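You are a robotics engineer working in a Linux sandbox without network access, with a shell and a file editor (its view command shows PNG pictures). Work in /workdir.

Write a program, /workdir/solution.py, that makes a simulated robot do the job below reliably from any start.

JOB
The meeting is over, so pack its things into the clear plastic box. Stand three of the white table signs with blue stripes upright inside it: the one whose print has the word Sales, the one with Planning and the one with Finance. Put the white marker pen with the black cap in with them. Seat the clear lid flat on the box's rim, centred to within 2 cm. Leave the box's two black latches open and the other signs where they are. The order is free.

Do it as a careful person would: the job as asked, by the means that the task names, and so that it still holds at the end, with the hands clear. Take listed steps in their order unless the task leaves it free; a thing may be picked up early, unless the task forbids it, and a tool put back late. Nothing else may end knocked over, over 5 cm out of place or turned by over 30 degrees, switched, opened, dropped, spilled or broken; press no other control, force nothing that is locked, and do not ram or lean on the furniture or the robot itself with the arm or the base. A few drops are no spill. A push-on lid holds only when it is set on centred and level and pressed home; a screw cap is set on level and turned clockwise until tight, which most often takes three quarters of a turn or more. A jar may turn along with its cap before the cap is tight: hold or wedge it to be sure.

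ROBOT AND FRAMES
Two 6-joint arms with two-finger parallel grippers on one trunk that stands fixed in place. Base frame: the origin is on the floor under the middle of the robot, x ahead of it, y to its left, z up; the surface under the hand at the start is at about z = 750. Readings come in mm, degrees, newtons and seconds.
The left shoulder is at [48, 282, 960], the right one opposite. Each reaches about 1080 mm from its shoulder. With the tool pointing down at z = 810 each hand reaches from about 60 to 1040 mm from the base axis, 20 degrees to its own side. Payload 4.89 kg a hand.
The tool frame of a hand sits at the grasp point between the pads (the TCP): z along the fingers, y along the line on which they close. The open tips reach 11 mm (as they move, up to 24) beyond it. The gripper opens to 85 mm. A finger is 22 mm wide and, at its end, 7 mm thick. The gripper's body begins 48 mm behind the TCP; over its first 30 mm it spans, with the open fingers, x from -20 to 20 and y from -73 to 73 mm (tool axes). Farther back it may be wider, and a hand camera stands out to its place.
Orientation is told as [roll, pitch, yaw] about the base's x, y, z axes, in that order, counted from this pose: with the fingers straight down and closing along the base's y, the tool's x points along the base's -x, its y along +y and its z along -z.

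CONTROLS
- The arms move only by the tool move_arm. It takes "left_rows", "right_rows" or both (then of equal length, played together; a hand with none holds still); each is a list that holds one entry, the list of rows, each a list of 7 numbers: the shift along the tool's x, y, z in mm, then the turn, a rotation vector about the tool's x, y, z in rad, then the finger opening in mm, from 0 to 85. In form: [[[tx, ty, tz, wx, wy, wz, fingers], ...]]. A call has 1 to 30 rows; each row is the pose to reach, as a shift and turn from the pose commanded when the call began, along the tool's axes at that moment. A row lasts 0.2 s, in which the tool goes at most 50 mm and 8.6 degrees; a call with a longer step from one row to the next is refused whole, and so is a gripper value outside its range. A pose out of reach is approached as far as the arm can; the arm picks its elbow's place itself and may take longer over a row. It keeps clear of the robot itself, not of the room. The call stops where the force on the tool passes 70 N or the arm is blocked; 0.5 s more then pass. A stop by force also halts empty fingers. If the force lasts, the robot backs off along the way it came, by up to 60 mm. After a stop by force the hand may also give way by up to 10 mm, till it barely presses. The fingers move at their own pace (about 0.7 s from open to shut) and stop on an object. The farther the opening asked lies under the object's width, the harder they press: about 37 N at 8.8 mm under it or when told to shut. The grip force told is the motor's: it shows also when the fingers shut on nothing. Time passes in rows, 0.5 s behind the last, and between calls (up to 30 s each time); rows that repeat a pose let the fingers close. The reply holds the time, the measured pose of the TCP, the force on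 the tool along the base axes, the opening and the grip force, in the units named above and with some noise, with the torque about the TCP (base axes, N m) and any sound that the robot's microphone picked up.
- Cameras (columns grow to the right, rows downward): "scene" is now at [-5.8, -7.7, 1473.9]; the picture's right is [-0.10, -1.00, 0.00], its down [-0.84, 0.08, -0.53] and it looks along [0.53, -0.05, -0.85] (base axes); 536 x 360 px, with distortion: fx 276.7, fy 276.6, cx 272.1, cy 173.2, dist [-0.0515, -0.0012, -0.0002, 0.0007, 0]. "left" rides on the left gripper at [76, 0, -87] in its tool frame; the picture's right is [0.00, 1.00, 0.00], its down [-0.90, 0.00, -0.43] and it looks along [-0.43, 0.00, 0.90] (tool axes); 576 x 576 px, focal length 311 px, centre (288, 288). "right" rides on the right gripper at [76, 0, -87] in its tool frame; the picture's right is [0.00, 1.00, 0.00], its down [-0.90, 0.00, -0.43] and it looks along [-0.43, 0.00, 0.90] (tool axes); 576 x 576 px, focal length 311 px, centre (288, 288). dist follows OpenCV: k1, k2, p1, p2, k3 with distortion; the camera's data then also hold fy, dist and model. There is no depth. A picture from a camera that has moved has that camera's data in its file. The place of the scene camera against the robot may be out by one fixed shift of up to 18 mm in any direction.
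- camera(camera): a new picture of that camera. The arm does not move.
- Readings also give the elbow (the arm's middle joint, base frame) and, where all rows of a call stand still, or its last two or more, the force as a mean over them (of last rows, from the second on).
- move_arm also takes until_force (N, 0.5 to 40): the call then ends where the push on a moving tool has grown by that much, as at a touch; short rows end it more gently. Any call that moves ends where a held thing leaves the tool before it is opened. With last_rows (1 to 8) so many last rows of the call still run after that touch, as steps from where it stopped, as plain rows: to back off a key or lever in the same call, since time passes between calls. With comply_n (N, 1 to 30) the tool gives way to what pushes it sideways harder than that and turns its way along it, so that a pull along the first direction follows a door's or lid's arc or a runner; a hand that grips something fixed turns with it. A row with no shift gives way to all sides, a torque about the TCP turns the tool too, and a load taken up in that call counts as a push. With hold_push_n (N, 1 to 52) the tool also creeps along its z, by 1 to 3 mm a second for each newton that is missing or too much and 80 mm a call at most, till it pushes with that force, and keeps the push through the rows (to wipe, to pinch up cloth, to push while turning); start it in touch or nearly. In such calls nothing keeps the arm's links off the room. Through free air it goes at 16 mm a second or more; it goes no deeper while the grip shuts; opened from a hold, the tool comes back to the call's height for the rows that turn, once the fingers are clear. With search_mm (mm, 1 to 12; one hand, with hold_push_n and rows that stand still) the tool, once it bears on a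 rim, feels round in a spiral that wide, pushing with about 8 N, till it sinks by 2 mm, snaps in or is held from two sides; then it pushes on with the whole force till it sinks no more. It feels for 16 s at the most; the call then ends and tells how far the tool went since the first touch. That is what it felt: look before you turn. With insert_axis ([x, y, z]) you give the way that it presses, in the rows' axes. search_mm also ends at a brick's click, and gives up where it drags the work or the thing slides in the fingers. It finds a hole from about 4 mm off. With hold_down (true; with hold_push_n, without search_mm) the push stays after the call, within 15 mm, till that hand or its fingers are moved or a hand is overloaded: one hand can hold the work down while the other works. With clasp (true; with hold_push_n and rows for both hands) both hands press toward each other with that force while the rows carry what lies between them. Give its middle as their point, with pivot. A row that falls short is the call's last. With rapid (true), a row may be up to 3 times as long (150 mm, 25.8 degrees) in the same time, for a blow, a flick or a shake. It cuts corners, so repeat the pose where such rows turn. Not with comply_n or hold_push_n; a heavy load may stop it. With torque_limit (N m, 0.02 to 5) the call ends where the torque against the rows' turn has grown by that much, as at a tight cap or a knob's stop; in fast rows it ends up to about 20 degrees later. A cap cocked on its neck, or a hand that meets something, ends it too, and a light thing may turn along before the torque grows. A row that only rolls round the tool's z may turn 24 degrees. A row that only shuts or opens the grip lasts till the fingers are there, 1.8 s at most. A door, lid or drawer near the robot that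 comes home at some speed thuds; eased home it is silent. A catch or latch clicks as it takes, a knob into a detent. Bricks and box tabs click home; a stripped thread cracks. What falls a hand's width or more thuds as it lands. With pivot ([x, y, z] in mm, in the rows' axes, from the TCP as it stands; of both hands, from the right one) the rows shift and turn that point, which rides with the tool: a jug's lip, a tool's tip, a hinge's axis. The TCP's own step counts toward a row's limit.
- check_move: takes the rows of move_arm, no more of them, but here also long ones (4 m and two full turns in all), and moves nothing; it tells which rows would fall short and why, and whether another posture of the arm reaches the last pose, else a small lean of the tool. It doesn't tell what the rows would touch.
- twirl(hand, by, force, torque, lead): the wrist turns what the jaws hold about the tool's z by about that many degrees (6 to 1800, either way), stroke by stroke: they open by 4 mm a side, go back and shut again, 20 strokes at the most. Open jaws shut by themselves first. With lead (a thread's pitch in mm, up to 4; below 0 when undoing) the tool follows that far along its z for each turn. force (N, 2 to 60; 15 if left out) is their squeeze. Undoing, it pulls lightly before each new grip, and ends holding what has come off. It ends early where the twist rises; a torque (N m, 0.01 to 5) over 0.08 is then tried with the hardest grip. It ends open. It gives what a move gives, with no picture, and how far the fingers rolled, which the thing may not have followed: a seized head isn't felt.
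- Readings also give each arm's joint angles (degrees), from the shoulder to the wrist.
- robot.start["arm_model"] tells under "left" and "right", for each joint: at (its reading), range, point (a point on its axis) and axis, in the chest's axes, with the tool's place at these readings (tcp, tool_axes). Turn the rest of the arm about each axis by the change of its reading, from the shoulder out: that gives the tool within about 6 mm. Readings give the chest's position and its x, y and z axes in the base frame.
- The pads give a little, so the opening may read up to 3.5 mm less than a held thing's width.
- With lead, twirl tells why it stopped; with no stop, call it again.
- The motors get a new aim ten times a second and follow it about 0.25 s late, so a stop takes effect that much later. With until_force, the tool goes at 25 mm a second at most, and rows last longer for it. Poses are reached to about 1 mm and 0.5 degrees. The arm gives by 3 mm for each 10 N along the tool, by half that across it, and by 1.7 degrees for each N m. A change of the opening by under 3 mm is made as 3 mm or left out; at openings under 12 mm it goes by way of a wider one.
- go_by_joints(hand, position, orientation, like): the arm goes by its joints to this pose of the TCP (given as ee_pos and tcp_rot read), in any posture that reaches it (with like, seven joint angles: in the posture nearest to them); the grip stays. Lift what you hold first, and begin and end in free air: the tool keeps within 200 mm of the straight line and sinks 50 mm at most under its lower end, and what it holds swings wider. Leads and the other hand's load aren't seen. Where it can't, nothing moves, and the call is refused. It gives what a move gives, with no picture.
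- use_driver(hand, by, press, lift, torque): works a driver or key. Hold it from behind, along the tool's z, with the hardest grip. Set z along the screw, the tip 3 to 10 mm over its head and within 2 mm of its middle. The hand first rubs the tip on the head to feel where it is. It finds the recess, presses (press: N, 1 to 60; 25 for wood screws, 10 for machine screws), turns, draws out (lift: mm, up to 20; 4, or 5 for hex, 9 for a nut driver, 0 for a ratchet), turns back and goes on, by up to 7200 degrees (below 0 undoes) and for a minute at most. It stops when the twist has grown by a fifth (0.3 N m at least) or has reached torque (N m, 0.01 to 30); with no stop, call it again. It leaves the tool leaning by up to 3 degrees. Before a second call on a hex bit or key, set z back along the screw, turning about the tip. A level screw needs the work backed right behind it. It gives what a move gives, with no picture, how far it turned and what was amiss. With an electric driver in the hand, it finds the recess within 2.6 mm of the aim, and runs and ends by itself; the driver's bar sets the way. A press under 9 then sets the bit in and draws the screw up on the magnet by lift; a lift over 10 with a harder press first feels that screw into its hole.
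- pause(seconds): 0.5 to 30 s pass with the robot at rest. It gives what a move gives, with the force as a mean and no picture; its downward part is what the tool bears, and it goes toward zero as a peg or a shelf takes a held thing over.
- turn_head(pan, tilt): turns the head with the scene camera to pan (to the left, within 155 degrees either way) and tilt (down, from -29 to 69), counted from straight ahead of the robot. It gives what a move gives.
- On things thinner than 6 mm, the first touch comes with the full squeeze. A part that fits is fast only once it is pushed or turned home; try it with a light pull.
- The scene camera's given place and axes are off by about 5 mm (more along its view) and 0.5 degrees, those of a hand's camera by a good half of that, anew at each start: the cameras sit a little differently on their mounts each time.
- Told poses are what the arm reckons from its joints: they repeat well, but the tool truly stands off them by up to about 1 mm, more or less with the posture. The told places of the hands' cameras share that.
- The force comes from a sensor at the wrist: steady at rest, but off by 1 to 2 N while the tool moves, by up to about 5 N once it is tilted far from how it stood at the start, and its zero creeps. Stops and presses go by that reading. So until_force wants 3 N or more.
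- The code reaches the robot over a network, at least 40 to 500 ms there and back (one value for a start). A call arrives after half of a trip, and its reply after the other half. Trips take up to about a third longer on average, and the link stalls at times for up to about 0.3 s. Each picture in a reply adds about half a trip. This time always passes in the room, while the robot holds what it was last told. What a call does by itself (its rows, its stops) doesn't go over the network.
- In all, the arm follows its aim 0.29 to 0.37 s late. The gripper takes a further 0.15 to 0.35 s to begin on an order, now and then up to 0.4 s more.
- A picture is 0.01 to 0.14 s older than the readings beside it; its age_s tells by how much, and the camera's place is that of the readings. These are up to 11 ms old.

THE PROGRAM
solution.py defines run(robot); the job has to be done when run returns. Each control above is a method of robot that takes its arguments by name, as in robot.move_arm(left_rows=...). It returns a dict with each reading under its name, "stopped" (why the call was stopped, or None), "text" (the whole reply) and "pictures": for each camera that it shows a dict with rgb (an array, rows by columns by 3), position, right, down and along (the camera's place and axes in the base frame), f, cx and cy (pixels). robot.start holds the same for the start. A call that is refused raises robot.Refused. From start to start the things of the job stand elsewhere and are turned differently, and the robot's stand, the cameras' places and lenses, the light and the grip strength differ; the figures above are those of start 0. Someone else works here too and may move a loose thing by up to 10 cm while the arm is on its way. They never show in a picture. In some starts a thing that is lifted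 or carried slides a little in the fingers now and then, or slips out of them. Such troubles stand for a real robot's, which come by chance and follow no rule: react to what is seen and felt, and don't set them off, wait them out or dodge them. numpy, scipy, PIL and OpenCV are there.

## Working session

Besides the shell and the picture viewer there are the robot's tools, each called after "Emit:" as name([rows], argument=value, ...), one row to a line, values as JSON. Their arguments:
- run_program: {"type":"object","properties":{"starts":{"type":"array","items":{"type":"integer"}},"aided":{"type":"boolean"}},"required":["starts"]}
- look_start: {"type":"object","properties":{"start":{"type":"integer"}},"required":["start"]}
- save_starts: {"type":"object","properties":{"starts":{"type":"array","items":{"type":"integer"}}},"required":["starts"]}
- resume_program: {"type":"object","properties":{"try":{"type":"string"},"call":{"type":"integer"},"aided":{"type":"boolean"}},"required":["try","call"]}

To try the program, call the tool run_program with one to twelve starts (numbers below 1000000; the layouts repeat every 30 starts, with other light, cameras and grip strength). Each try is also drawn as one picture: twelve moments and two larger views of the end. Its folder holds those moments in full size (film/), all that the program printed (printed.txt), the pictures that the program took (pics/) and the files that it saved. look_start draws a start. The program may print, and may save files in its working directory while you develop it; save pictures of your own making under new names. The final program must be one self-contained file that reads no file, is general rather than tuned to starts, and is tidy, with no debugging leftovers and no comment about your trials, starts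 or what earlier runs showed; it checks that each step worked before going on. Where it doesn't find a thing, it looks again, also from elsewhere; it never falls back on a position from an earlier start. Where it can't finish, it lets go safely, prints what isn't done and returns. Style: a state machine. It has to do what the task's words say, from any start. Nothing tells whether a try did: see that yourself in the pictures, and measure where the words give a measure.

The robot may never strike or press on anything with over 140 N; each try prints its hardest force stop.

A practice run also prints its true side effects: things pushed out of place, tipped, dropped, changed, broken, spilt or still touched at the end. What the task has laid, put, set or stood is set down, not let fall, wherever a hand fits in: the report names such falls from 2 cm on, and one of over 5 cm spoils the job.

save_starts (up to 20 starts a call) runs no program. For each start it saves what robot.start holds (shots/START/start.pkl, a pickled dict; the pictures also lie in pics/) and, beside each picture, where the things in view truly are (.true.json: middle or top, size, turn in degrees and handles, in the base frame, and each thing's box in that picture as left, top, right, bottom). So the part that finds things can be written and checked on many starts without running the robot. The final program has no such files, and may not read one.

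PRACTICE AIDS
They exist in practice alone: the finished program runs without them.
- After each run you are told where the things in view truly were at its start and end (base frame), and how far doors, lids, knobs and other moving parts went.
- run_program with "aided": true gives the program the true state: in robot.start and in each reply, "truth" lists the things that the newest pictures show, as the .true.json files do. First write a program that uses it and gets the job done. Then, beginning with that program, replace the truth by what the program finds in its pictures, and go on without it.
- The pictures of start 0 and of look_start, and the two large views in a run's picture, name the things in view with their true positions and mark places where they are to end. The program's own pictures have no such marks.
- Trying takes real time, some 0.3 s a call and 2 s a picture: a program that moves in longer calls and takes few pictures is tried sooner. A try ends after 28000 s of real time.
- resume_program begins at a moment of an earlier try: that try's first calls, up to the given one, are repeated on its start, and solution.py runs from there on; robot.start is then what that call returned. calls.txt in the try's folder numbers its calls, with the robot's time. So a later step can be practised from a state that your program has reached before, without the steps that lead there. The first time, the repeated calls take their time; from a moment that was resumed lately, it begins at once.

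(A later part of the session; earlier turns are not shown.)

```bash
cd /workdir; mkdir -p dev viz; cat > dev/list.py <<'E'
import json,glob,sys
for s in range(30):
    T={}
    for c in ['scene','left','right']:
        for t in json.load(open(f'shots/{s}/pics/000_{c}.true.json'))['things']:
            k=(t['name'],tuple(t.get('centre',t.get('top'))))
            T[k]=t
    print('---',s)
    for k,t in sorted(T.items()):
        if 'latch' in k[0]: continue
        print('  ',k[0],k[1],t.get('size'),t.get('yaw'),t.get('tilt'),t.get('foot_top_z'))
E
python3 dev/list.py
python3 - <<'E'
import cv2,numpy as np
for g in range(3):
    ims=[cv2.imread(f'shots/{s}/pics/000_scene.png') for s in range(g*10,g*10+10)]
    ims=[cv2.putText(i.copy(),str(g*10+k),(5,350),0,1,(0,255,255),2) for k,i in enumerate(ims)]
    print([i.shape for i in ims])
    ims+= [np.zeros_like(ims[0])]*2
    cv2.imwrite(f'viz/sc{g}.png',np.vstack([np.hstack(ims[i*3:i*3+3]) for i in range(4)]))
E
```

```text
--- 0
   clear box lid (530.0, -210.0, 758.0) [395.0, 305.0, 16.0] 8.0 0 [750.0, 766.0]
   clear storage box (665.0, 264.0, 822.0) [413.0, 295.0, 145.0] -93.0 0 [750.0, 895.0]
   marker pen (558.0, 530.0, 759.0) [19.0, 19.0, 116.0] -90.0 90 [749.0, 770.0]
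   rim of the clear storage box (665.0, 264.0, 881.0) [401.0, 311.0] -93.0 None None
   storage box (665.0, 264.0, 754.0) [311.0, 221.0] -93.0 None None
   table sign (386.0, 32.0, 804.0) [200.0, 50.0, 108.0] 167.0 0 [750.0, 857.0]
   table sign (562.0, -517.0, 804.0) [200.0, 50.0, 108.0] 40.0 0 [750.0, 857.0]
   table sign (823.0, -175.0, 804.0) [200.0, 50.0, 108.0] 85.0 0 [750.0, 857.0]
--- 1
   black marker pen cap (561.0, 480.0, 760.0) [21.0, 18.0, 46.0] -90.0 90 [749.0, 772.0]
   clear box lid (522.0, -382.0, 758.0) [395.0, 305.0, 16.0] 8.0 0 [750.0, 766.0]
   clear storage box (607.0, 217.0, 822.0) [413.0, 295.0, 145.0] 78.0 0 [750.0, 895.0]
   earbud case (795.0, -512.0, 916.0) [61.0, 53.0, 22.0] -70.0 0 [905.0, 927.0]
   earbud case lid (795.0, -512.0, 937.0) None None None None
   marker pen (508.0, 480.0, 759.0) [19.0, 19.0, 116.0] -90.0 90 [749.0, 770.0]
   power bank (846.0, -441.0, 917.0) [102.0, 49.0, 25.0] -133.0 0 [905.0, 930.0]
   rim of the clear storage box (607.0, 217.0, 881.0) [401.0, 311.0] 78.0 None None
   storage box (607.0, 217.0, 754.0) [311.0, 221.0] 78.0 None None
   table sign (303.0, 143.0, 804.0) [200.0, 50.0, 108.0] 118.0 0 [750.0, 857.0]
   table sign (446.0, -672.0, 804.0) [200.0, 50.0, 108.0] 142.0 0 [750.0, 857.0]
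   table sign (799.0, -302.0, 804.0) [200.0, 50.0, 108.0] -78.0 0 [750.0, 857.0]
--- 2
   clear box lid (514.0, -241.0, 758.0) [395.0, 305.0, 16.0] 8.0 0 [750.0, 766.0]
   clear storage box (609.0, 238.0, 822.0) [413.0, 295.0, 145.0] -89.0 0 [750.0, 895.0]
   marker pen (558.0, 480.0, 759.0) [19.0, 19.0, 116.0] -90.0 90 [749.0, 770.0]
   rim of the clear storage box (609.0, 238.0, 881.0) [401.0, 311.0] -89.0 None None
   storage box (609.0, 238.0, 754.0) [311.0, 221.0] -89.0 None None
   table sign (356.0, 124.0, 804.0) [200.0, 50.0, 108.0] -99.0 0 [750.0, 857.0]
   table sign (537.0, -593.0, 804.0) [200.0, 50.0, 108.0] 141.0 0 [750.0, 857.0]
   table sign (793.0, -499.0, 804.0) [200.0, 50.0, 108.0] -102.0 0 [750.0, 857.0]
--- 3
   black marker pen cap (511.0, 530.0, 760.0) [21.0, 18.0, 46.0] -90.0 90 [749.0, 772.0]
   clear box lid (413.0, -182.0, 758.0) [395.0, 305.0, 16.0] 8.0 0 [750.0, 766.0]
   clear storage box (594.0, 249.0, 822.0) [413.0, 295.0, 145.0] -87.0 0 [750.0, 895.0]
   marker pen (458.0, 530.0, 759.0) [19.0, 19.0, 116.0] -90.0 90 [749.0, 770.0]
   rim of the clear storage box (594.0, 249.0, 881.0) [401.0, 311.0] -87.0 None None
   storage box (594.0, 249.0, 754.0) [311.0, 221.0] -87.0 None None
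   table sign (307.0, 420.0, 804.0) [200.0, 50.0, 108.0] -94.0 0 [750.0, 857.0]
   table sign (441.0, -571.0, 804.0) [200.0, 50.0, 108.0] -26.0 0 [750.0, 857.0]
   table sign (734.0, -251.0, 804.0) [200.0, 50.0, 108.0] -78.0 0 [750.0, 857.0]
--- 4
   clear box lid (402.0, -275.0, 758.0) [395.0, 305.0, 16.0] 8.0 0 [750.0, 766.0]
   clear storage box (537.0, 161.0, 822.0) [413.0, 295.0, 145.0] 109.0 0 [750.0, 895.0]
   marker pen (458.0, 430.0, 759.0) [19.0, 19.0, 116.0] -90.0 90 [749.0, 770.0]
   rim of the clear storage box (537.0, 161.0, 881.0) [401.0, 311.0] 109.0 None None
   storage box (537.0, 161.0, 754.0) [311.0, 221.0] 109.0 None None
   table sign (261.0, 202.0, 804.0) [200.0, 50.0, 108.0] 77.0 0 [750.0, 857.0]
   table sign (482.0, -612.0, 804.0) [200.0, 50.0, 108.0] -136.0 0 [750.0, 857.0]
   table sign (689.0, -299.0, 804.0) [200.0, 50.0, 108.0] -97.0 0 [750.0, 857.0]
--- 5
   clear box lid (415.0, -245.0, 758.0) [395.0, 305.0, 16.0] 8.0 0 [750.0, 766.0]
   clear storage box (519.0, 171.0, 822.0) [413.0, 295.0, 145.0] -89.0 0 [750.0, 895.0]
   marker pen (458.0, 480.0, 759.0) [19.0, 19.0, 116.0] -90.0 90 [749.0, 770.0]
   rim of the clear storage box (519.0, 171.0, 881.0) [401.0, 311.0] -89.0 None None
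   storage box (519.0, 171.0, 754.0) [311.0, 221.0] -89.0 None None
   table sign (260.0, 169.0, 804.0) [200.0, 50.0, 108.0] -71.0 0 [750.0, 857.0]
   table sign (522.0, -560.0, 804.0) [200.0, 50.0, 108.0] 161.0 0 [750.0, 857.0]
   table sign (689.0, -400.0, 804.0) [200.0, 50.0, 108.0] -88.0 0 [750.0, 857.0]
--- 6
   clear box lid (480.0, -310.0, 758.0) [395.0, 305.0, 16.0] 8.0 0 [750.0, 766.0]
   clear storage box (628.0, 130.0, 822.0) [413.0, 295.0, 145.0] -96.0 0 [750.0, 895.0]
   earbud case lid (795.0, -562.0, 937.0) None None None None
   marker pen (508.0, 430.0, 759.0) [19.0, 19.0, 116.0] -90.0 90 [749.0, 770.0]
   power bank (846.0, -491.0, 917.0) [102.0, 49.0, 25.0] -133.0 0 [905.0, 930.0]
   rim of the clear storage box (628.0, 130.0, 881.0) [401.0, 311.0] -96.0 None None
   storage box (628.0, 130.0, 754.0) [311.0, 221.0] -96.0 None None
   table sign (330.0, -632.0, 804.0) [200.0, 50.0, 108.0] 142.0 0 [750.0, 857.0]
   table sign (335.0, 204.0, 804.0) [200.0, 50.0, 108.0] 170.0 0 [750.0, 857.0]
   table sign (776.0, -338.0, 804.0) [200.0, 50.0, 108.0] -108.0 0 [750.0, 857.0]
--- 7
   clear box lid (480.0, -295.0, 758.0) [395.0, 305.0, 16.0] 8.0 0 [750.0, 766.0]
   clear storage box (619.0, 121.0, 822.0) [413.0, 295.0, 145.0] -89.0 0 [750.0, 895.0]
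   marker pen (558.0, 430.0, 759.0) [19.0, 19.0, 116.0] -90.0 90 [749.0, 770.0]
   rim of the clear storage box (619.0, 121.0, 881.0) [401.0, 311.0] -89.0 None None
   storage box (619.0, 121.0, 754.0) [311.0, 221.0] -89.0 None None
   table sign (401.0, 1.0, 804.0) [200.0, 50.0, 108.0] -107.0 0 [750.0, 857.0]
   table sign (605.0, -711.0, 804.0) [200.0, 50.0, 108.0] 67.0 0 [750.0, 857.0]
   table sign (818.0, -140.0, 804.0) [200.0, 50.0, 108.0] 96.0 0 [750.0, 857.0]
--- 8
   black marker pen cap (611.0, 480.0, 760.0) [21.0, 18.0, 46.0] -90.0 90 [749.0, 772.0]
   clear box lid (530.0, -260.0, 758.0) [395.0, 305.0, 16.0] 8.0 0 [750.0, 766.0]
   clear storage box (647.0, 196.0, 822.0) [413.0, 295.0, 145.0] 113.0 0 [750.0, 895.0]
   marker pen (558.0, 480.0, 759.0) [19.0, 19.0, 116.0] -90.0 90 [749.0, 770.0]
   rim of the clear storage box (647.0, 196.0, 881.0) [401.0, 311.0] 113.0 None None
   storage box (647.0, 196.0, 754.0) [311.0, 221.0] 113.0 None None
   table sign (361.0, 42.0, 804.0) [200.0, 50.0, 108.0] -102.0 0 [750.0, 857.0]
   table sign (559.0, -557.0, 804.0) [200.0, 50.0, 108.0] 153.0 0 [750.0, 857.0]
   table sign (834.0, -198.0, 804.0) [200.0, 50.0, 108.0] 102.0 0 [750.0, 857.0]
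--- 9
   clear box lid (418.0, -314.0, 758.0) [395.0, 305.0, 16.0] 8.0 0 [750.0, 766.0]
   clear storage box (608.0, 160.0, 822.0) [413.0, 295.0, 145.0] 107.0 0 [750.0, 895.0]
   marker pen (508.0, 430.0, 759.0) [19.0, 19.0, 116.0] -90.0 90 [749.0, 770.0]
   rim of the clear storage box (608.0, 160.0, 881.0) [401.0, 311.0] 107.0 None None
   storage box (608.0, 160.0, 754.0) [311.0, 221.0] 107.0 None None
   table sign (279.0, -11.0, 804.0) [200.0, 50.0, 108.0] -99.0 0 [750.0, 857.0]
   table sign (497.0, -627.0, 804.0) [200.0, 50.0, 108.0] 130.0 0 [750.0, 857.0]
   table sign (761.0, -330.0, 804.0) [200.0, 50.0, 108.0] -67.0 0 [750.0, 857.0]
--- 10
   canister flap (906.0, -441.0, 1032.0) None None None None
   clear box lid (429.0, -179.0, 758.0) [395.0, 305.0, 16.0] 8.0 0 [750.0, 766.0]
   clear storage box (569.0, 221.0, 822.0) [413.0, 295.0, 145.0] -89.0 0 [750.0, 895.0]
   earbud case (795.0, -462.0, 916.0) [61.0, 53.0, 22.0] -70.0 0 [905.0, 927.0]
   earbud case lid (795.0, -462.0, 937.0) None None None None
   marker pen (508.0, 530.0, 759.0) [19.0, 19.0, 116.0] -90.0 90 [749.0, 770.0]
   power bank (846.0, -391.0, 917.0) [102.0, 49.0, 25.0] -133.0 0 [905.0, 930.0]
   rim of the clear storage box (569.0, 221.0, 881.0) [401.0, 311.0] -89.0 None None
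   storage box (569.0, 221.0, 754.0) [311.0, 221.0] -89.0 None None
   table sign (289.0, 141.0, 804.0) [200.0, 50.0, 108.0] -87.0 0 [750.0, 857.0]
   table sign (519.0, -482.0, 804.0) [200.0, 50.0, 108.0] 66.0 0 [750.0, 857.0]
   table sign (784.0, 6.0, 804.0) [200.0, 50.0, 108.0] 99.0 0 [750.0, 857.0]
   yellow canister lid (905.0, -442.0, 1020.0) [84.0, 82.0, 22.0] -123.0 0 [1009.0, 1030.0]
--- 11
   clear box lid (430.0, -210.0, 758.0) [395.0, 305.0, 16.0] 8.0 0 [750.0, 766.0]
   clear storage box (519.0, 221.0, 822.0) [413.0, 295.0, 145.0] -89.0 0 [750.0, 895.0]
   marker pen (458.0, 530.0, 759.0) [19.0, 19.0, 116.0] -90.0 90 [749.0, 770.0]
   rim of the clear storage box (519.0, 221.0, 881.0) [401.0, 311.0] -89.0 None None
   storage box (519.0, 221.0, 754.0) [311.0, 221.0] -89.0 None None
   table sign (293.0, 280.0, 804.0) [200.0, 50.0, 108.0] 80.0 0 [750.0, 857.0]
   table sign (355.0, -584.0, 804.0) [200.0, 50.0, 108.0] -65.0 0 [750.0, 857.0]
   table sign (746.0, -240.0, 804.0) [200.0, 50.0, 108.0] -72.0 0 [750.0, 857.0]
--- 12
   clear box lid (467.0, -337.0, 758.0) [395.0, 305.0, 16.0] 8.0 0 [750.0, 766.0]
   clear storage box (619.0, 121.0, 822.0) [413.0, 295.0, 145.0] -89.0 0 [750.0, 895.0]
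   earbud case lid (845.0, -562.0, 937.0) None None None None
   marker pen (558.0, 430.0, 759.0) [19.0, 19.0, 116.0] -90.0 90 [749.0, 770.0]
   rim of the clear storage box (619.0, 121.0, 881.0) [401.0, 311.0] -89.0 None None
   storage box (619.0, 121.0, 754.0) [311.0, 221.0] -89.0 None None
   table sign (375.0, 53.0, 804.0) [200.0, 50.0, 108.0] -113.0 0 [750.0, 857.0]
   table sign (692.0, -636.0, 804.0) [200.0, 50.0, 108.0] 60.0 0 [750.0, 857.0]
   table sign (837.0, -146.0, 804.0) [200.0, 50.0, 108.0] 102.0 0 [750.0, 857.0]
--- 13
   clear box lid (429.0, -303.0, 758.0) [395.0, 305.0, 16.0] 8.0 0 [750.0, 766.0]
   clear storage box (569.0, 121.0, 822.0) [413.0, 295.0, 145.0] -89.0 0 [750.0, 895.0]
   marker pen (508.0, 430.0, 759.0) [19.0, 19.0, 116.0] -90.0 90 [749.0, 770.0]
   rim of the clear storage box (569.0, 121.0, 881.0) [401.0, 311.0] -89.0 None None
   storage box (569.0, 121.0, 754.0) [311.0, 221.0] -89.0 None None
   table sign (326.0, 187.0, 804.0) [200.0, 50.0, 108.0] -107.0 0 [750.0, 857.0]
   table sign (464.0, -573.0, 804.0) [200.0, 50.0, 108.0] -162.0 0 [750.0, 857.0]
   table sign (761.0, -330.0, 804.0) [200.0, 50.0, 108.0] -67.0 0 [750.0, 857.0]
--- 14
   canister flap (906.0, -541.0, 1032.0) None None None None
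   clear box lid (410.0, -387.0, 758.0) [395.0, 305.0, 16.0] 8.0 0 [750.0, 766.0]
   clear storage box (569.0, 121.0, 822.0) [413.0, 295.0, 145.0] -89.0 0 [750.0, 895.0]
   earbud case (795.0, -562.0, 916.0) [61.0, 53.0, 22.0] -70.0 0 [905.0, 927.0]
   earbud case lid (795.0, -562.0, 937.0) None None None None
   marker pen (508.0, 430.0, 759.0) [19.0, 19.0, 116.0] -90.0 90 [749.0, 770.0]
   power bank (846.0, -491.0, 917.0) [102.0, 49.0, 25.0] -133.0 0 [905.0, 930.0]
   rim of the clear storage box (569.0, 121.0, 881.0) [401.0, 311.0] -89.0 None None
   storage box (569.0, 121.0, 754.0) [311.0, 221.0] -89.0 None None
   table sign (309.0, 146.0, 804.0) [200.0, 50.0, 108.0] 62.0 0 [750.0, 857.0]
   table sign (441.0, -711.0, 804.0) [200.0, 50.0, 108.0] 27.0 0 [750.0, 857.0]
   table sign (752.0, -350.0, 804.0) [200.0, 50.0, 108.0] 99.0 0 [750.0, 857.0]
   wipes canister (905.0, -542.0, 963.0) [77.0, 77.0, 116.0] -123.0 0 [905.0, 1021.0]
   yellow canister lid (905.0, -542.0, 1020.0) [84.0, 82.0, 22.0] -123.0 0 [1009.0, 1030.0]
--- 15
   clear box lid (466.0, -230.0, 758.0) [395.0, 305.0, 16.0] 8.0 0 [750.0, 766.0]
   clear storage box (562.0, 183.0, 822.0) [413.0, 295.0, 145.0] -96.0 0 [750.0, 895.0]
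   marker pen (508.0, 480.0, 759.0) [19.0, 19.0, 116.0] -90.0 90 [749.0, 770.0]
   rim of the clear storage box (562.0, 183.0, 881.0) [401.0, 311.0] -96.0 None None
   storage box (562.0, 183.0, 754.0) [311.0, 221.0] -96.0 None None
   table sign (314.0, 101.0, 804.0) [200.0, 50.0, 108.0] -89.0 0 [750.0, 857.0]
   table sign (629.0, -634.0, 804.0) [200.0, 50.0, 108.0] -171.0 0 [750.0, 857.0]
   table sign (761.0, -280.0, 804.0) [200.0, 50.0, 108.0] -67.0 0 [750.0, 857.0]
--- 16
   black marker pen cap (561.0, 480.0, 760.0) [21.0, 18.0, 46.0] -90.0 90 [749.0, 772.0]
   clear box lid (410.0, -267.0, 758.0) [395.0, 305.0, 16.0] 8.0 0 [750.0, 766.0]
   clear storage box (614.0, 192.0, 822.0) [413.0, 295.0, 145.0] -96.0 0 [750.0, 895.0]
   earbud case lid (796.0, -511.0, 937.0) None None None None
   marker pen (508.0, 480.0, 759.0) [19.0, 19.0, 116.0] -90.0 90 [749.0, 770.0]
   rim of the clear storage box (614.0, 192.0, 881.0) [401.0, 311.0] -96.0 None None
   storage box (614.0, 192.0, 754.0) [311.0, 221.0] -96.0 None None
   table sign (351.0, 100.0, 804.0) [200.0, 50.0, 108.0] -94.0 0 [750.0, 857.0]
   table sign (429.0, -608.0, 804.0) [200.0, 50.0, 108.0] 134.0 0 [750.0, 857.0]
   table sign (713.0, -364.0, 804.0) [200.0, 50.0, 108.0] 86.0 0 [750.0, 857.0]
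--- 17
   canister flap (906.0, -441.0, 1032.0) None None None None
   clear box lid (426.0, -252.0, 758.0) [395.0, 305.0, 16.0] 8.0 0 [750.0, 766.0]
   clear storage box (569.0, 221.0, 822.0) [413.0, 295.0, 145.0] -89.0 0 [750.0, 895.0]
   earbud case (795.0, -462.0, 916.0) [61.0, 53.0, 22.0] -70.0 0 [905.0, 927.0]
   earbud case lid (795.0, -462.0, 937.0) None None None None
   marker pen (508.0, 530.0, 759.0) [19.0, 19.0, 116.0] -90.0 90 [749.0, 770.0]
   power bank (846.0, -391.0, 917.0) [102.0, 49.0, 25.0] -133.0 0 [905.0, 930.0]
   rim of the clear storage box (569.0, 221.0, 881.0) [401.0, 311.0] -89.0 None None
   storage box (569.0, 221.0, 754.0) [311.0, 221.0] -89.0 None None
   table sign (362.0, 171.0, 804.0) [200.0, 50.0, 108.0] 82.0 0 [750.0, 857.0]
   table sign (466.0, -586.0, 804.0) [200.0, 50.0, 108.0] 112.0 0 [750.0, 857.0]
   table sign (761.0, -230.0, 804.0) [200.0, 50.0, 108.0] -67.0 0 [750.0, 857.0]
   wipes canister (905.0, -442.0, 963.0) [77.0, 77.0, 116.0] -123.0 0 [905.0, 1021.0]
   yellow canister lid (905.0, -442.0, 1020.0) [84.0, 82.0, 22.0] -123.0 0 [1009.0, 1030.0]
--- 18
   canister flap (956.0, -541.0, 1032.0) None None None None
   clear box lid (508.0, -287.0, 758.0) [395.0, 305.0, 16.0] 8.0 0 [750.0, 766.0]
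   clear storage box (619.0, 121.0, 822.0) [413.0, 295.0, 145.0] -89.0 0 [750.0, 895.0]
   earbud case (845.0, -562.0, 916.0) [61.0, 53.0, 22.0] -70.0 0 [905.0, 927.0]
   earbud case lid (845.0, -562.0, 937.0) None None None None
   marker pen (558.0, 430.0, 759.0) [19.0, 19.0, 116.0] -90.0 90 [749.0, 770.0]
   power bank (896.0, -491.0, 917.0) [102.0, 49.0, 25.0] -133.0 0 [905.0, 930.0]
   rim of the clear storage box (619.0, 121.0, 881.0) [401.0, 311.0] -89.0 None None
   storage box (619.0, 121.0, 754.0) [311.0, 221.0] -89.0 None None
   table sign (355.0, -654.0, 804.0) [200.0, 50.0, 108.0] 88.0 0 [750.0, 857.0]
   table sign (364.0, 234.0, 804.0) [200.0, 50.0, 108.0] 95.0 0 [750.0, 857.0]
   table sign (833.0, -122.0, 804.0) [200.0, 50.0, 108.0] 104.0 0 [750.0, 857.0]
   yellow canister lid (955.0, -542.0, 1020.0) [84.0, 82.0, 22.0] -123.0 0 [1009.0, 1030.0]
--- 19
   canister flap (856.0, -541.0, 1032.0) None None None None
   clear box lid (430.0, -310.0, 758.0) [395.0, 305.0, 16.0] 8.0 0 [750.0, 766.0]
   clear storage box (477.0, 105.0, 822.0) [413.0, 295.0, 145.0] 87.0 0 [750.0, 895.0]
   earbud case (745.0, -562.0, 916.0) [61.0, 53.0, 22.0] -70.0 0 [905.0, 927.0]
   earbud case lid (745.0, -562.0, 937.0) None None None None
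   marker pen (458.0, 430.0, 759.0) [19.0, 19.0, 116.0] -90.0 90 [749.0, 770.0]
   power bank (796.0, -491.0, 917.0) [102.0, 49.0, 25.0] -133.0 0 [905.0, 930.0]
   rim of the clear storage box (477.0, 105.0, 881.0) [401.0, 311.0] 87.0 None None
   storage box (477.0, 105.0, 754.0) [311.0, 221.0] 87.0 None None
   table sign (250.0, 33.0, 804.0) [200.0, 50.0, 108.0] -101.0 0 [750.0, 857.0]
   table sign (568.0, -666.0, 804.0) [200.0, 50.0, 108.0] -91.0 0 [750.0, 857.0]
   table sign (711.0, -330.0, 804.0) [200.0, 50.0, 108.0] -67.0 0 [750.0, 857.0]
   wipes canister (855.0, -542.0, 963.0) [77.0, 77.0, 116.0] -123.0 0 [905.0, 1021.0]
   yellow canister lid (855.0, -542.0, 1020.0) [84.0, 82.0, 22.0] -123.0 0 [1009.0, 1030.0]
--- 20
   black marker pen cap (561.0, 430.0, 760.0) [21.0, 18.0, 46.0] -90.0 90 [749.0, 772.0]
   clear box lid (468.0, -295.0, 758.0) [395.0, 305.0, 16.0] 8.0 0 [750.0, 766.0]
   clear storage box (553.0, 90.0, 822.0) [413.0, 295.0, 145.0] 2.0 0 [750.0, 895.0]
   marker pen (508.0, 430.0, 759.0) [19.0, 19.0, 116.0] -90.0 90 [749.0, 770.0]
   rim of the clear storage box (553.0, 90.0, 881.0) [401.0, 311.0] 2.0 None None
   storage box (553.0, 90.0, 754.0) [311.0, 221.0] 2.0 None None
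   table sign (300.0, 130.0, 804.0) [200.0, 50.0, 108.0] 92.0 0 [750.0, 857.0]
   table sign (461.0, -598.0, 804.0) [200.0, 50.0, 108.0] -150.0 0 [750.0, 857.0]
   table sign (759.0, -375.0, 804.0) [200.0, 50.0, 108.0] 91.0 0 [750.0, 857.0]
--- 21
   clear box lid (453.0, -279.0, 758.0) [395.0, 305.0, 16.0] 8.0 0 [750.0, 766.0]
   clear storage box (549.0, 214.0, 822.0) [413.0, 295.0, 145.0] -91.0 0 [750.0, 895.0]
   marker pen (508.0, 480.0, 759.0) [19.0, 19.0, 116.0] -90.0 90 [749.0, 770.0]
   rim of the clear storage box (549.0, 214.0, 881.0) [401.0, 311.0] -91.0 None None
   storage box (549.0, 214.0, 754.0) [311.0, 221.0] -91.0 None None
   table sign (334.0, 64.0, 804.0) [200.0, 50.0, 108.0] 77.0 0 [750.0, 857.0]
   table sign (581.0, -584.0, 804.0) [200.0, 50.0, 108.0] -124.0 0 [750.0, 857.0]
   table sign (806.0, -266.0, 804.0) [200.0, 50.0, 108.0] 89.0 0 [750.0, 857.0]
--- 22
   clear box lid (461.0, -405.0, 758.0) [395.0, 305.0, 16.0] 8.0 0 [750.0, 766.0]
   clear storage box (652.0, 120.0, 822.0) [413.0, 295.0, 145.0] -99.0 0 [750.0, 895.0]
   marker pen (508.0, 480.0, 759.0) [19.0, 19.0, 116.0] -90.0 90 [749.0, 770.0]
   rim of the clear storage box (652.0, 120.0, 881.0) [401.0, 311.0] -99.0 None None
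   storage box (652.0, 120.0, 754.0) [311.0, 221.0] -99.0 None None
   table sign (429.0, 181.0, 804.0) [200.0, 50.0, 108.0] 91.0 0 [750.0, 857.0]
   table sign (474.0, -672.0, 804.0) [200.0, 50.0, 108.0] -1.0 0 [750.0, 857.0]
   table sign (741.0, -247.0, 804.0) [200.0, 50.0, 108.0] -101.0 0 [750.0, 857.0]
--- 23
   clear box lid (508.0, -210.0, 758.0) [395.0, 305.0, 16.0] 8.0 0 [750.0, 766.0]
   clear storage box (694.0, 263.0, 822.0) [413.0, 295.0, 145.0] 87.0 0 [750.0, 895.0]
   marker pen (558.0, 530.0, 759.0) [19.0, 19.0, 116.0] -90.0 90 [749.0, 770.0]
   rim of the clear storage box (694.0, 263.0, 881.0) [401.0, 311.0] 87.0 None None
   storage box (694.0, 263.0, 754.0) [311.0, 221.0] 87.0 None None
   table sign (371.0, 99.0, 804.0) [200.0, 50.0, 108.0] -79.0 0 [750.0, 857.0]
   table sign (554.0, -504.0, 804.0) [200.0, 50.0, 108.0] -154.0 0 [750.0, 857.0]
   table sign (775.0, -291.0, 804.0) [200.0, 50.0, 108.0] 87.0 0 [750.0, 857.0]
--- 24
   clear box lid (535.0, -192.0, 758.0) [395.0, 305.0, 16.0] 8.0 0 [750.0, 766.0]
   clear storage box (619.0, 221.0, 822.0) [413.0, 295.0, 145.0] -89.0 0 [750.0, 895.0]
   marker pen (558.0, 530.0, 759.0) [19.0, 19.0, 116.0] -90.0 90 [749.0, 770.0]
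   rim of the clear storage box (619.0, 221.0, 881.0) [401.0, 311.0] -89.0 None None
   storage box (619.0, 221.0, 754.0) [311.0, 221.0] -89.0 None None
   table sign (366.0, 103.0, 804.0) [200.0, 50.0, 108.0] -126.0 0 [750.0, 857.0]
   table sign (386.0, -506.0, 804.0) [200.0, 50.0, 108.0] 144.0 0 [750.0, 857.0]
   table sign (831.0, -166.0, 804.0) [200.0, 50.0, 108.0] 91.0 0 [750.0, 857.0]
--- 25
   canister flap (906.0, -541.0, 1032.0) None None None None
   clear box lid (430.0, -412.0, 758.0) [395.0, 305.0, 16.0] 8.0 0 [750.0, 766.0]
   clear storage box (569.0, 121.0, 822.0) [413.0, 295.0, 145.0] -89.0 0 [750.0, 895.0]
   earbud case (795.0, -562.0, 916.0) [61.0, 53.0, 22.0] -70.0 0 [905.0, 927.0]
   earbud case lid (795.0, -562.0, 937.0) None None None None
   marker pen (508.0, 430.0, 759.0) [19.0, 19.0, 116.0] -90.0 90 [749.0, 770.0]
   power bank (846.0, -491.0, 917.0) [102.0, 49.0, 25.0] -133.0 0 [905.0, 930.0]
   rim of the clear storage box (569.0, 121.0, 881.0) [401.0, 311.0] -89.0 None None
   storage box (569.0, 121.0, 754.0) [311.0, 221.0] -89.0 None None
   table sign (316.0, 254.0, 804.0) [200.0, 50.0, 108.0] 43.0 0 [750.0, 857.0]
   table sign (432.0, -697.0, 804.0) [200.0, 50.0, 108.0] 38.0 0 [750.0, 857.0]
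   table sign (783.0, -327.0, 804.0) [200.0, 50.0, 108.0] 115.0 0 [750.0, 857.0]
   wipes canister (905.0, -542.0, 963.0) [77.0, 77.0, 116.0] -123.0 0 [905.0, 1021.0]
   yellow canister lid (905.0, -542.0, 1020.0) [84.0, 82.0, 22.0] -123.0 0 [1009.0, 1030.0]
--- 26
   bead charm (793.0, -459.0, 913.0) [39.0, 28.0, 17.0] -98.0 0 [905.0, 922.0]
   canister flap (856.0, -441.0, 1032.0) None None None None
   clear box lid (436.0, -294.0, 758.0) [395.0, 305.0, 16.0] 8.0 0 [750.0, 766.0]
   clear storage box (533.0, 225.0, 822.0) [413.0, 295.0, 145.0] -102.0 0 [750.0, 895.0]
   earbud case (746.0, -461.0, 916.0) [61.0, 53.0, 22.0] -70.0 0 [905.0, 927.0]
   earbud case lid (746.0, -461.0, 937.0) None None None None
   marker pen (458.0, 530.0, 759.0) [19.0, 19.0, 116.0] -90.0 90 [749.0, 770.0]
   power bank (796.0, -391.0, 917.0) [102.0, 49.0, 25.0] -133.0 0 [905.0, 930.0]
   rim of the clear storage box (533.0, 225.0, 881.0) [401.0, 311.0] -102.0 None None
   storage box (533.0, 225.0, 754.0) [311.0, 221.0] -102.0 None None
   table sign (262.0, 272.0, 804.0) [200.0, 50.0, 108.0] -115.0 0 [750.0, 857.0]
   table sign (427.0, -573.0, 804.0) [200.0, 50.0, 108.0] 157.0 0 [750.0, 857.0]
   table sign (717.0, -138.0, 804.0) [200.0, 50.0, 108.0] 99.0 0 [750.0, 857.0]
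   yellow canister lid (855.0, -442.0, 1020.0) [84.0, 82.0, 22.0] -123.0 0 [1009.0, 1030.0]
--- 27
   clear box lid (457.0, -225.0, 758.0) [395.0, 305.0, 16.0] 8.0 0 [750.0, 766.0]
   clear storage box (648.0, 250.0, 822.0) [413.0, 295.0, 145.0] 78.0 0 [750.0, 895.0]
   marker pen (508.0, 530.0, 759.0) [19.0, 19.0, 116.0] -90.0 90 [749.0, 770.0]
   rim of the clear storage box (648.0, 250.0, 881.0) [401.0, 311.0] 78.0 None None
   storage box (648.0, 250.0, 754.0) [311.0, 221.0] 78.0 None None
   table sign (288.0, -524.0, 804.0) [200.0, 50.0, 108.0] -98.0 0 [750.0, 857.0]
   table sign (324.0, 290.0, 804.0) [200.0, 50.0, 108.0] 72.0 0 [750.0, 857.0]
   table sign (724.0, -183.0, 804.0) [200.0, 50.0, 108.0] 92.0 0 [750.0, 857.0]
--- 28
   clear box lid (462.0, -322.0, 758.0) [395.0, 305.0, 16.0] 8.0 0 [750.0, 766.0]
   clear storage box (561.0, 164.0, 822.0) [413.0, 295.0, 145.0] -91.0 0 [750.0, 895.0]
   marker pen (508.0, 430.0, 759.0) [19.0, 19.0, 116.0] -90.0 90 [749.0, 770.0]
   rim of the clear storage box (561.0, 164.0, 881.0) [401.0, 311.0] -91.0 None None
   storage box (561.0, 164.0, 754.0) [311.0, 221.0] -91.0 None None
   table sign (306.0, 223.0, 804.0) [200.0, 50.0, 108.0] 92.0 0 [750.0, 857.0]
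   table sign (501.0, -680.0, 804.0) [200.0, 50.0, 108.0] 149.0 0 [750.0, 857.0]
   table sign (761.0, -330.0, 804.0) [200.0, 50.0, 108.0] -67.0 0 [750.0, 857.0]
--- 29
   clear box lid (498.0, -316.0, 758.0) [395.0, 305.0, 16.0] 8.0 0 [750.0, 766.0]
   clear storage box (619.0, 171.0, 822.0) [413.0, 295.0, 145.0] -89.0 0 [750.0, 895.0]
   marker pen (558.0, 480.0, 759.0) [19.0, 19.0, 116.0] -90.0 90 [749.0, 770.0]
   rim of the clear storage box (619.0, 171.0, 881.0) [401.0, 311.0] -89.0 None None
   storage box (619.0, 171.0, 754.0) [311.0, 221.0] -89.0 None None
   table sign (359.0, 183.0, 804.0) [200.0, 50.0, 108.0] 60.0 0 [750.0, 857.0]
   table sign (507.0, -608.0, 804.0) [200.0, 50.0, 108.0] -54.0 0 [750.0, 857.0]
   table sign (811.0, -280.0, 804.0) [200.0, 50.0, 108.0] -67.0 0 [750.0, 857.0]
[(360, 536, 3), (360, 536, 3), (360, 536, 3), (360, 536, 3), (360, 536, 3), (360, 536, 3), (360, 536, 3), (360, 536, 3), (360, 536, 3), (360, 536, 3)]
[(360, 536, 3), (360, 536, 3), (360, 536, 3), (360, 536, 3), (360, 536, 3), (360, 536, 3), (360, 536, 3), (360, 536, 3), (360, 536, 3), (360, 536, 3)]
[(360, 536, 3), (360, 536, 3), (360, 536, 3), (360, 536, 3), (360, 536, 3), (360, 536, 3), (360, 536, 3), (360, 536, 3), (360, 536, 3), (360, 536, 3)]
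```

View /workdir/viz/sc0.png

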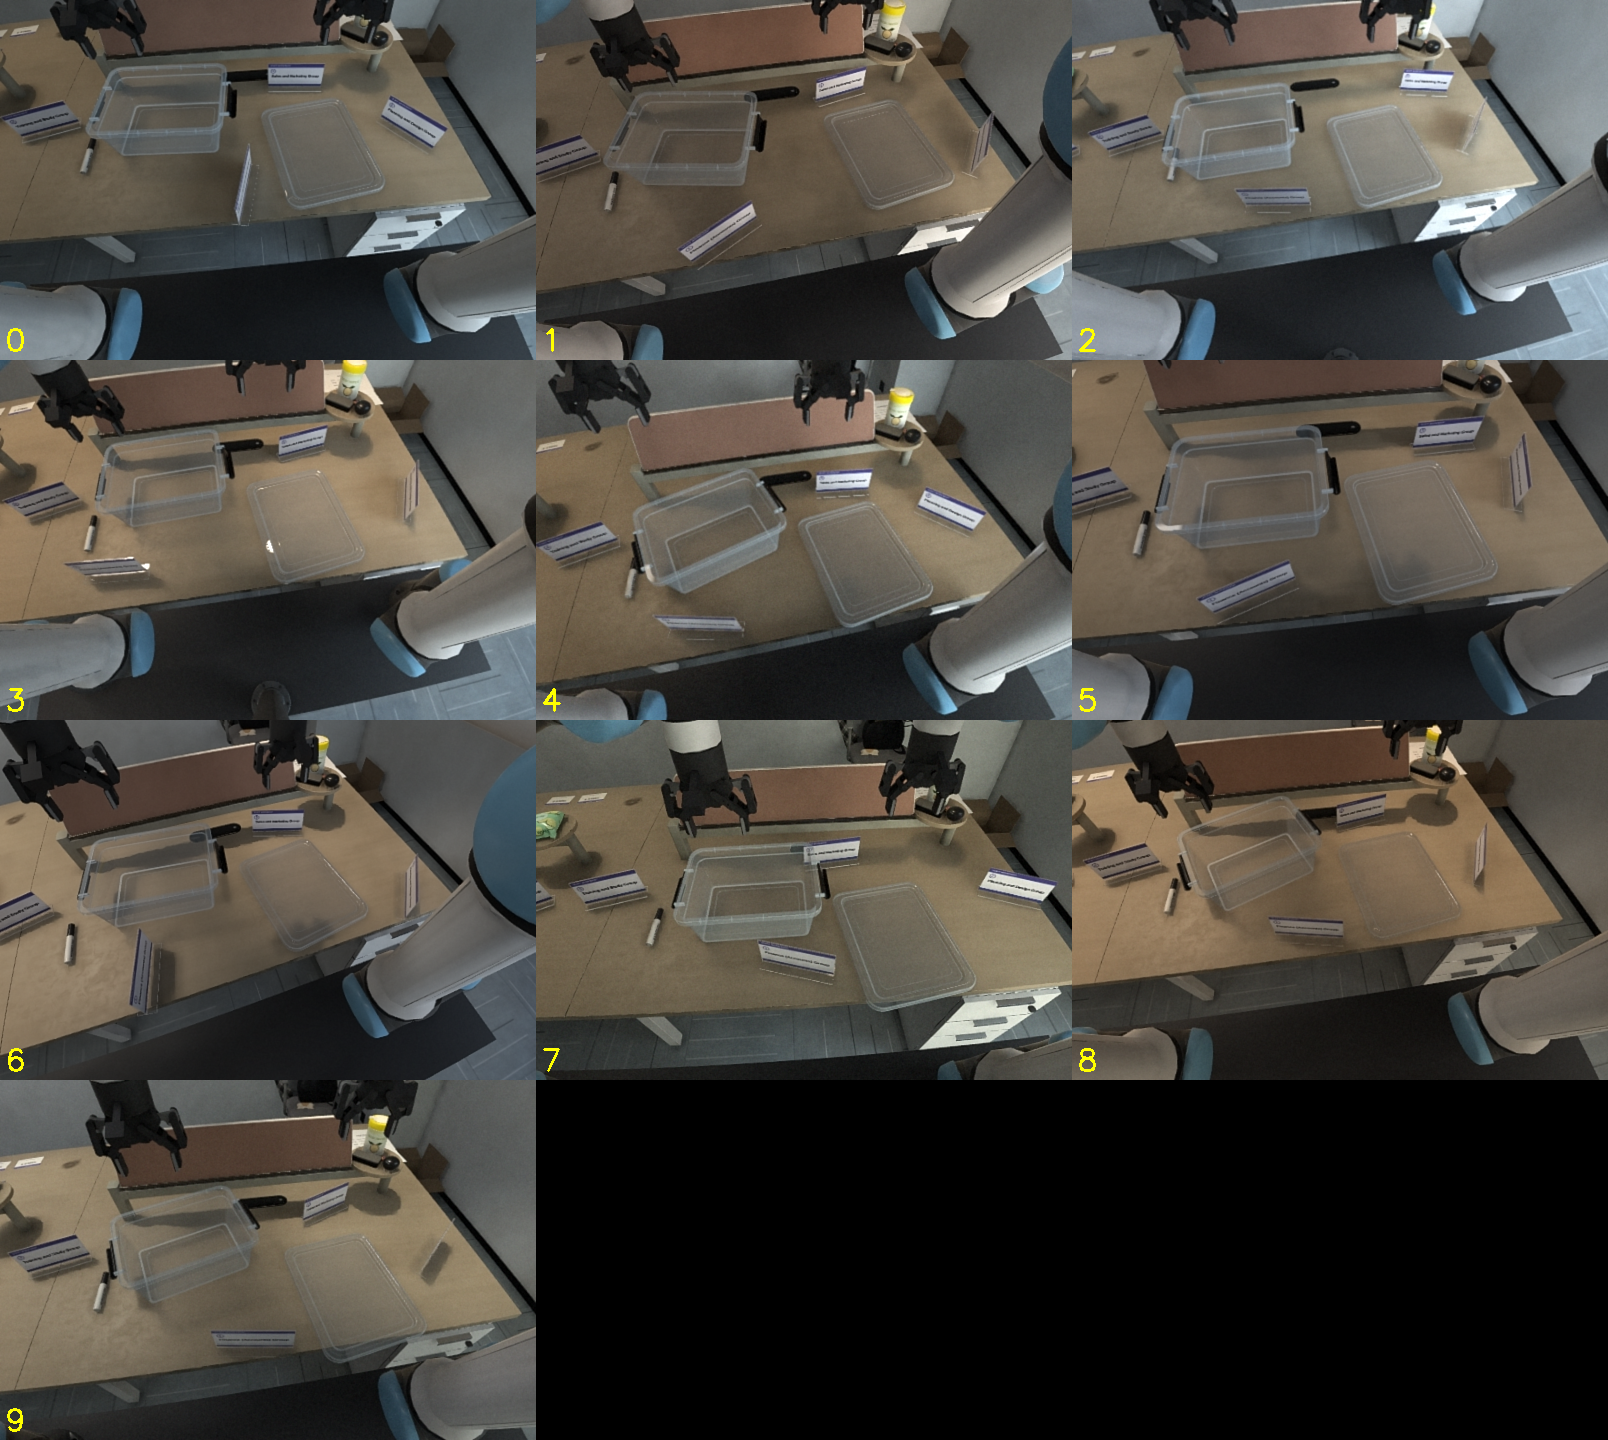

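View /workdir/viz/sc2.png

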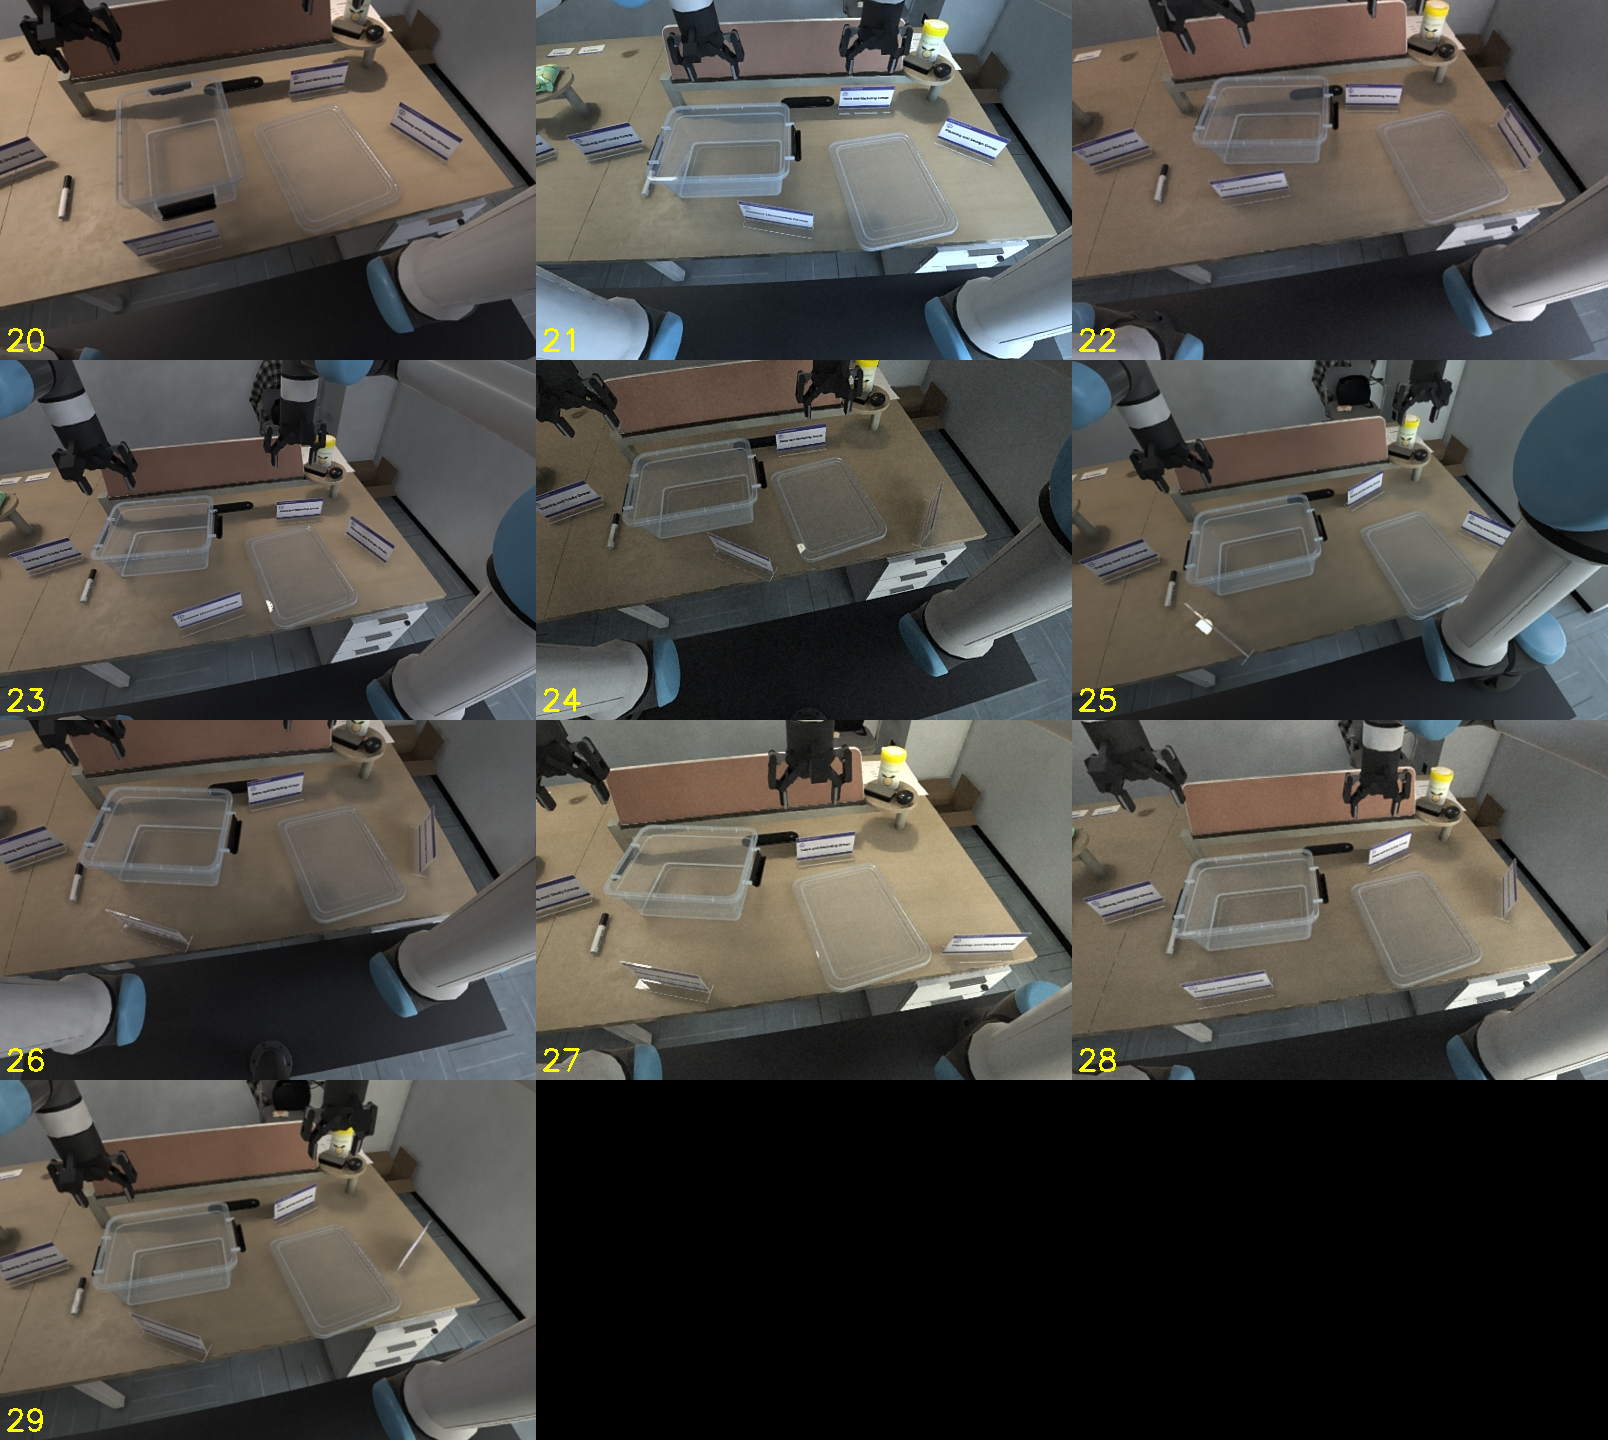

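```bash
cd /workdir; python3 - <<'E'
import cv2,numpy as np
for c in ['left','right']:
    ims=[cv2.imread(f'shots/{s}/pics/000_{c}.png') for s in [0,1,4,7,20,25]]
    print([i.shape for i in ims])
    cv2.imwrite(f'viz/h_{c}.png',np.vstack([np.hstack(ims[i*3:i*3+3]) for i in range(2)]))
E
```

```text
[(576, 576, 3), (576, 576, 3), (576, 576, 3), (576, 576, 3), (576, 576, 3), (576, 576, 3)]
[(576, 576, 3), (576, 576, 3), (576, 576, 3), (576, 576, 3), (576, 576, 3), (576, 576, 3)]
```

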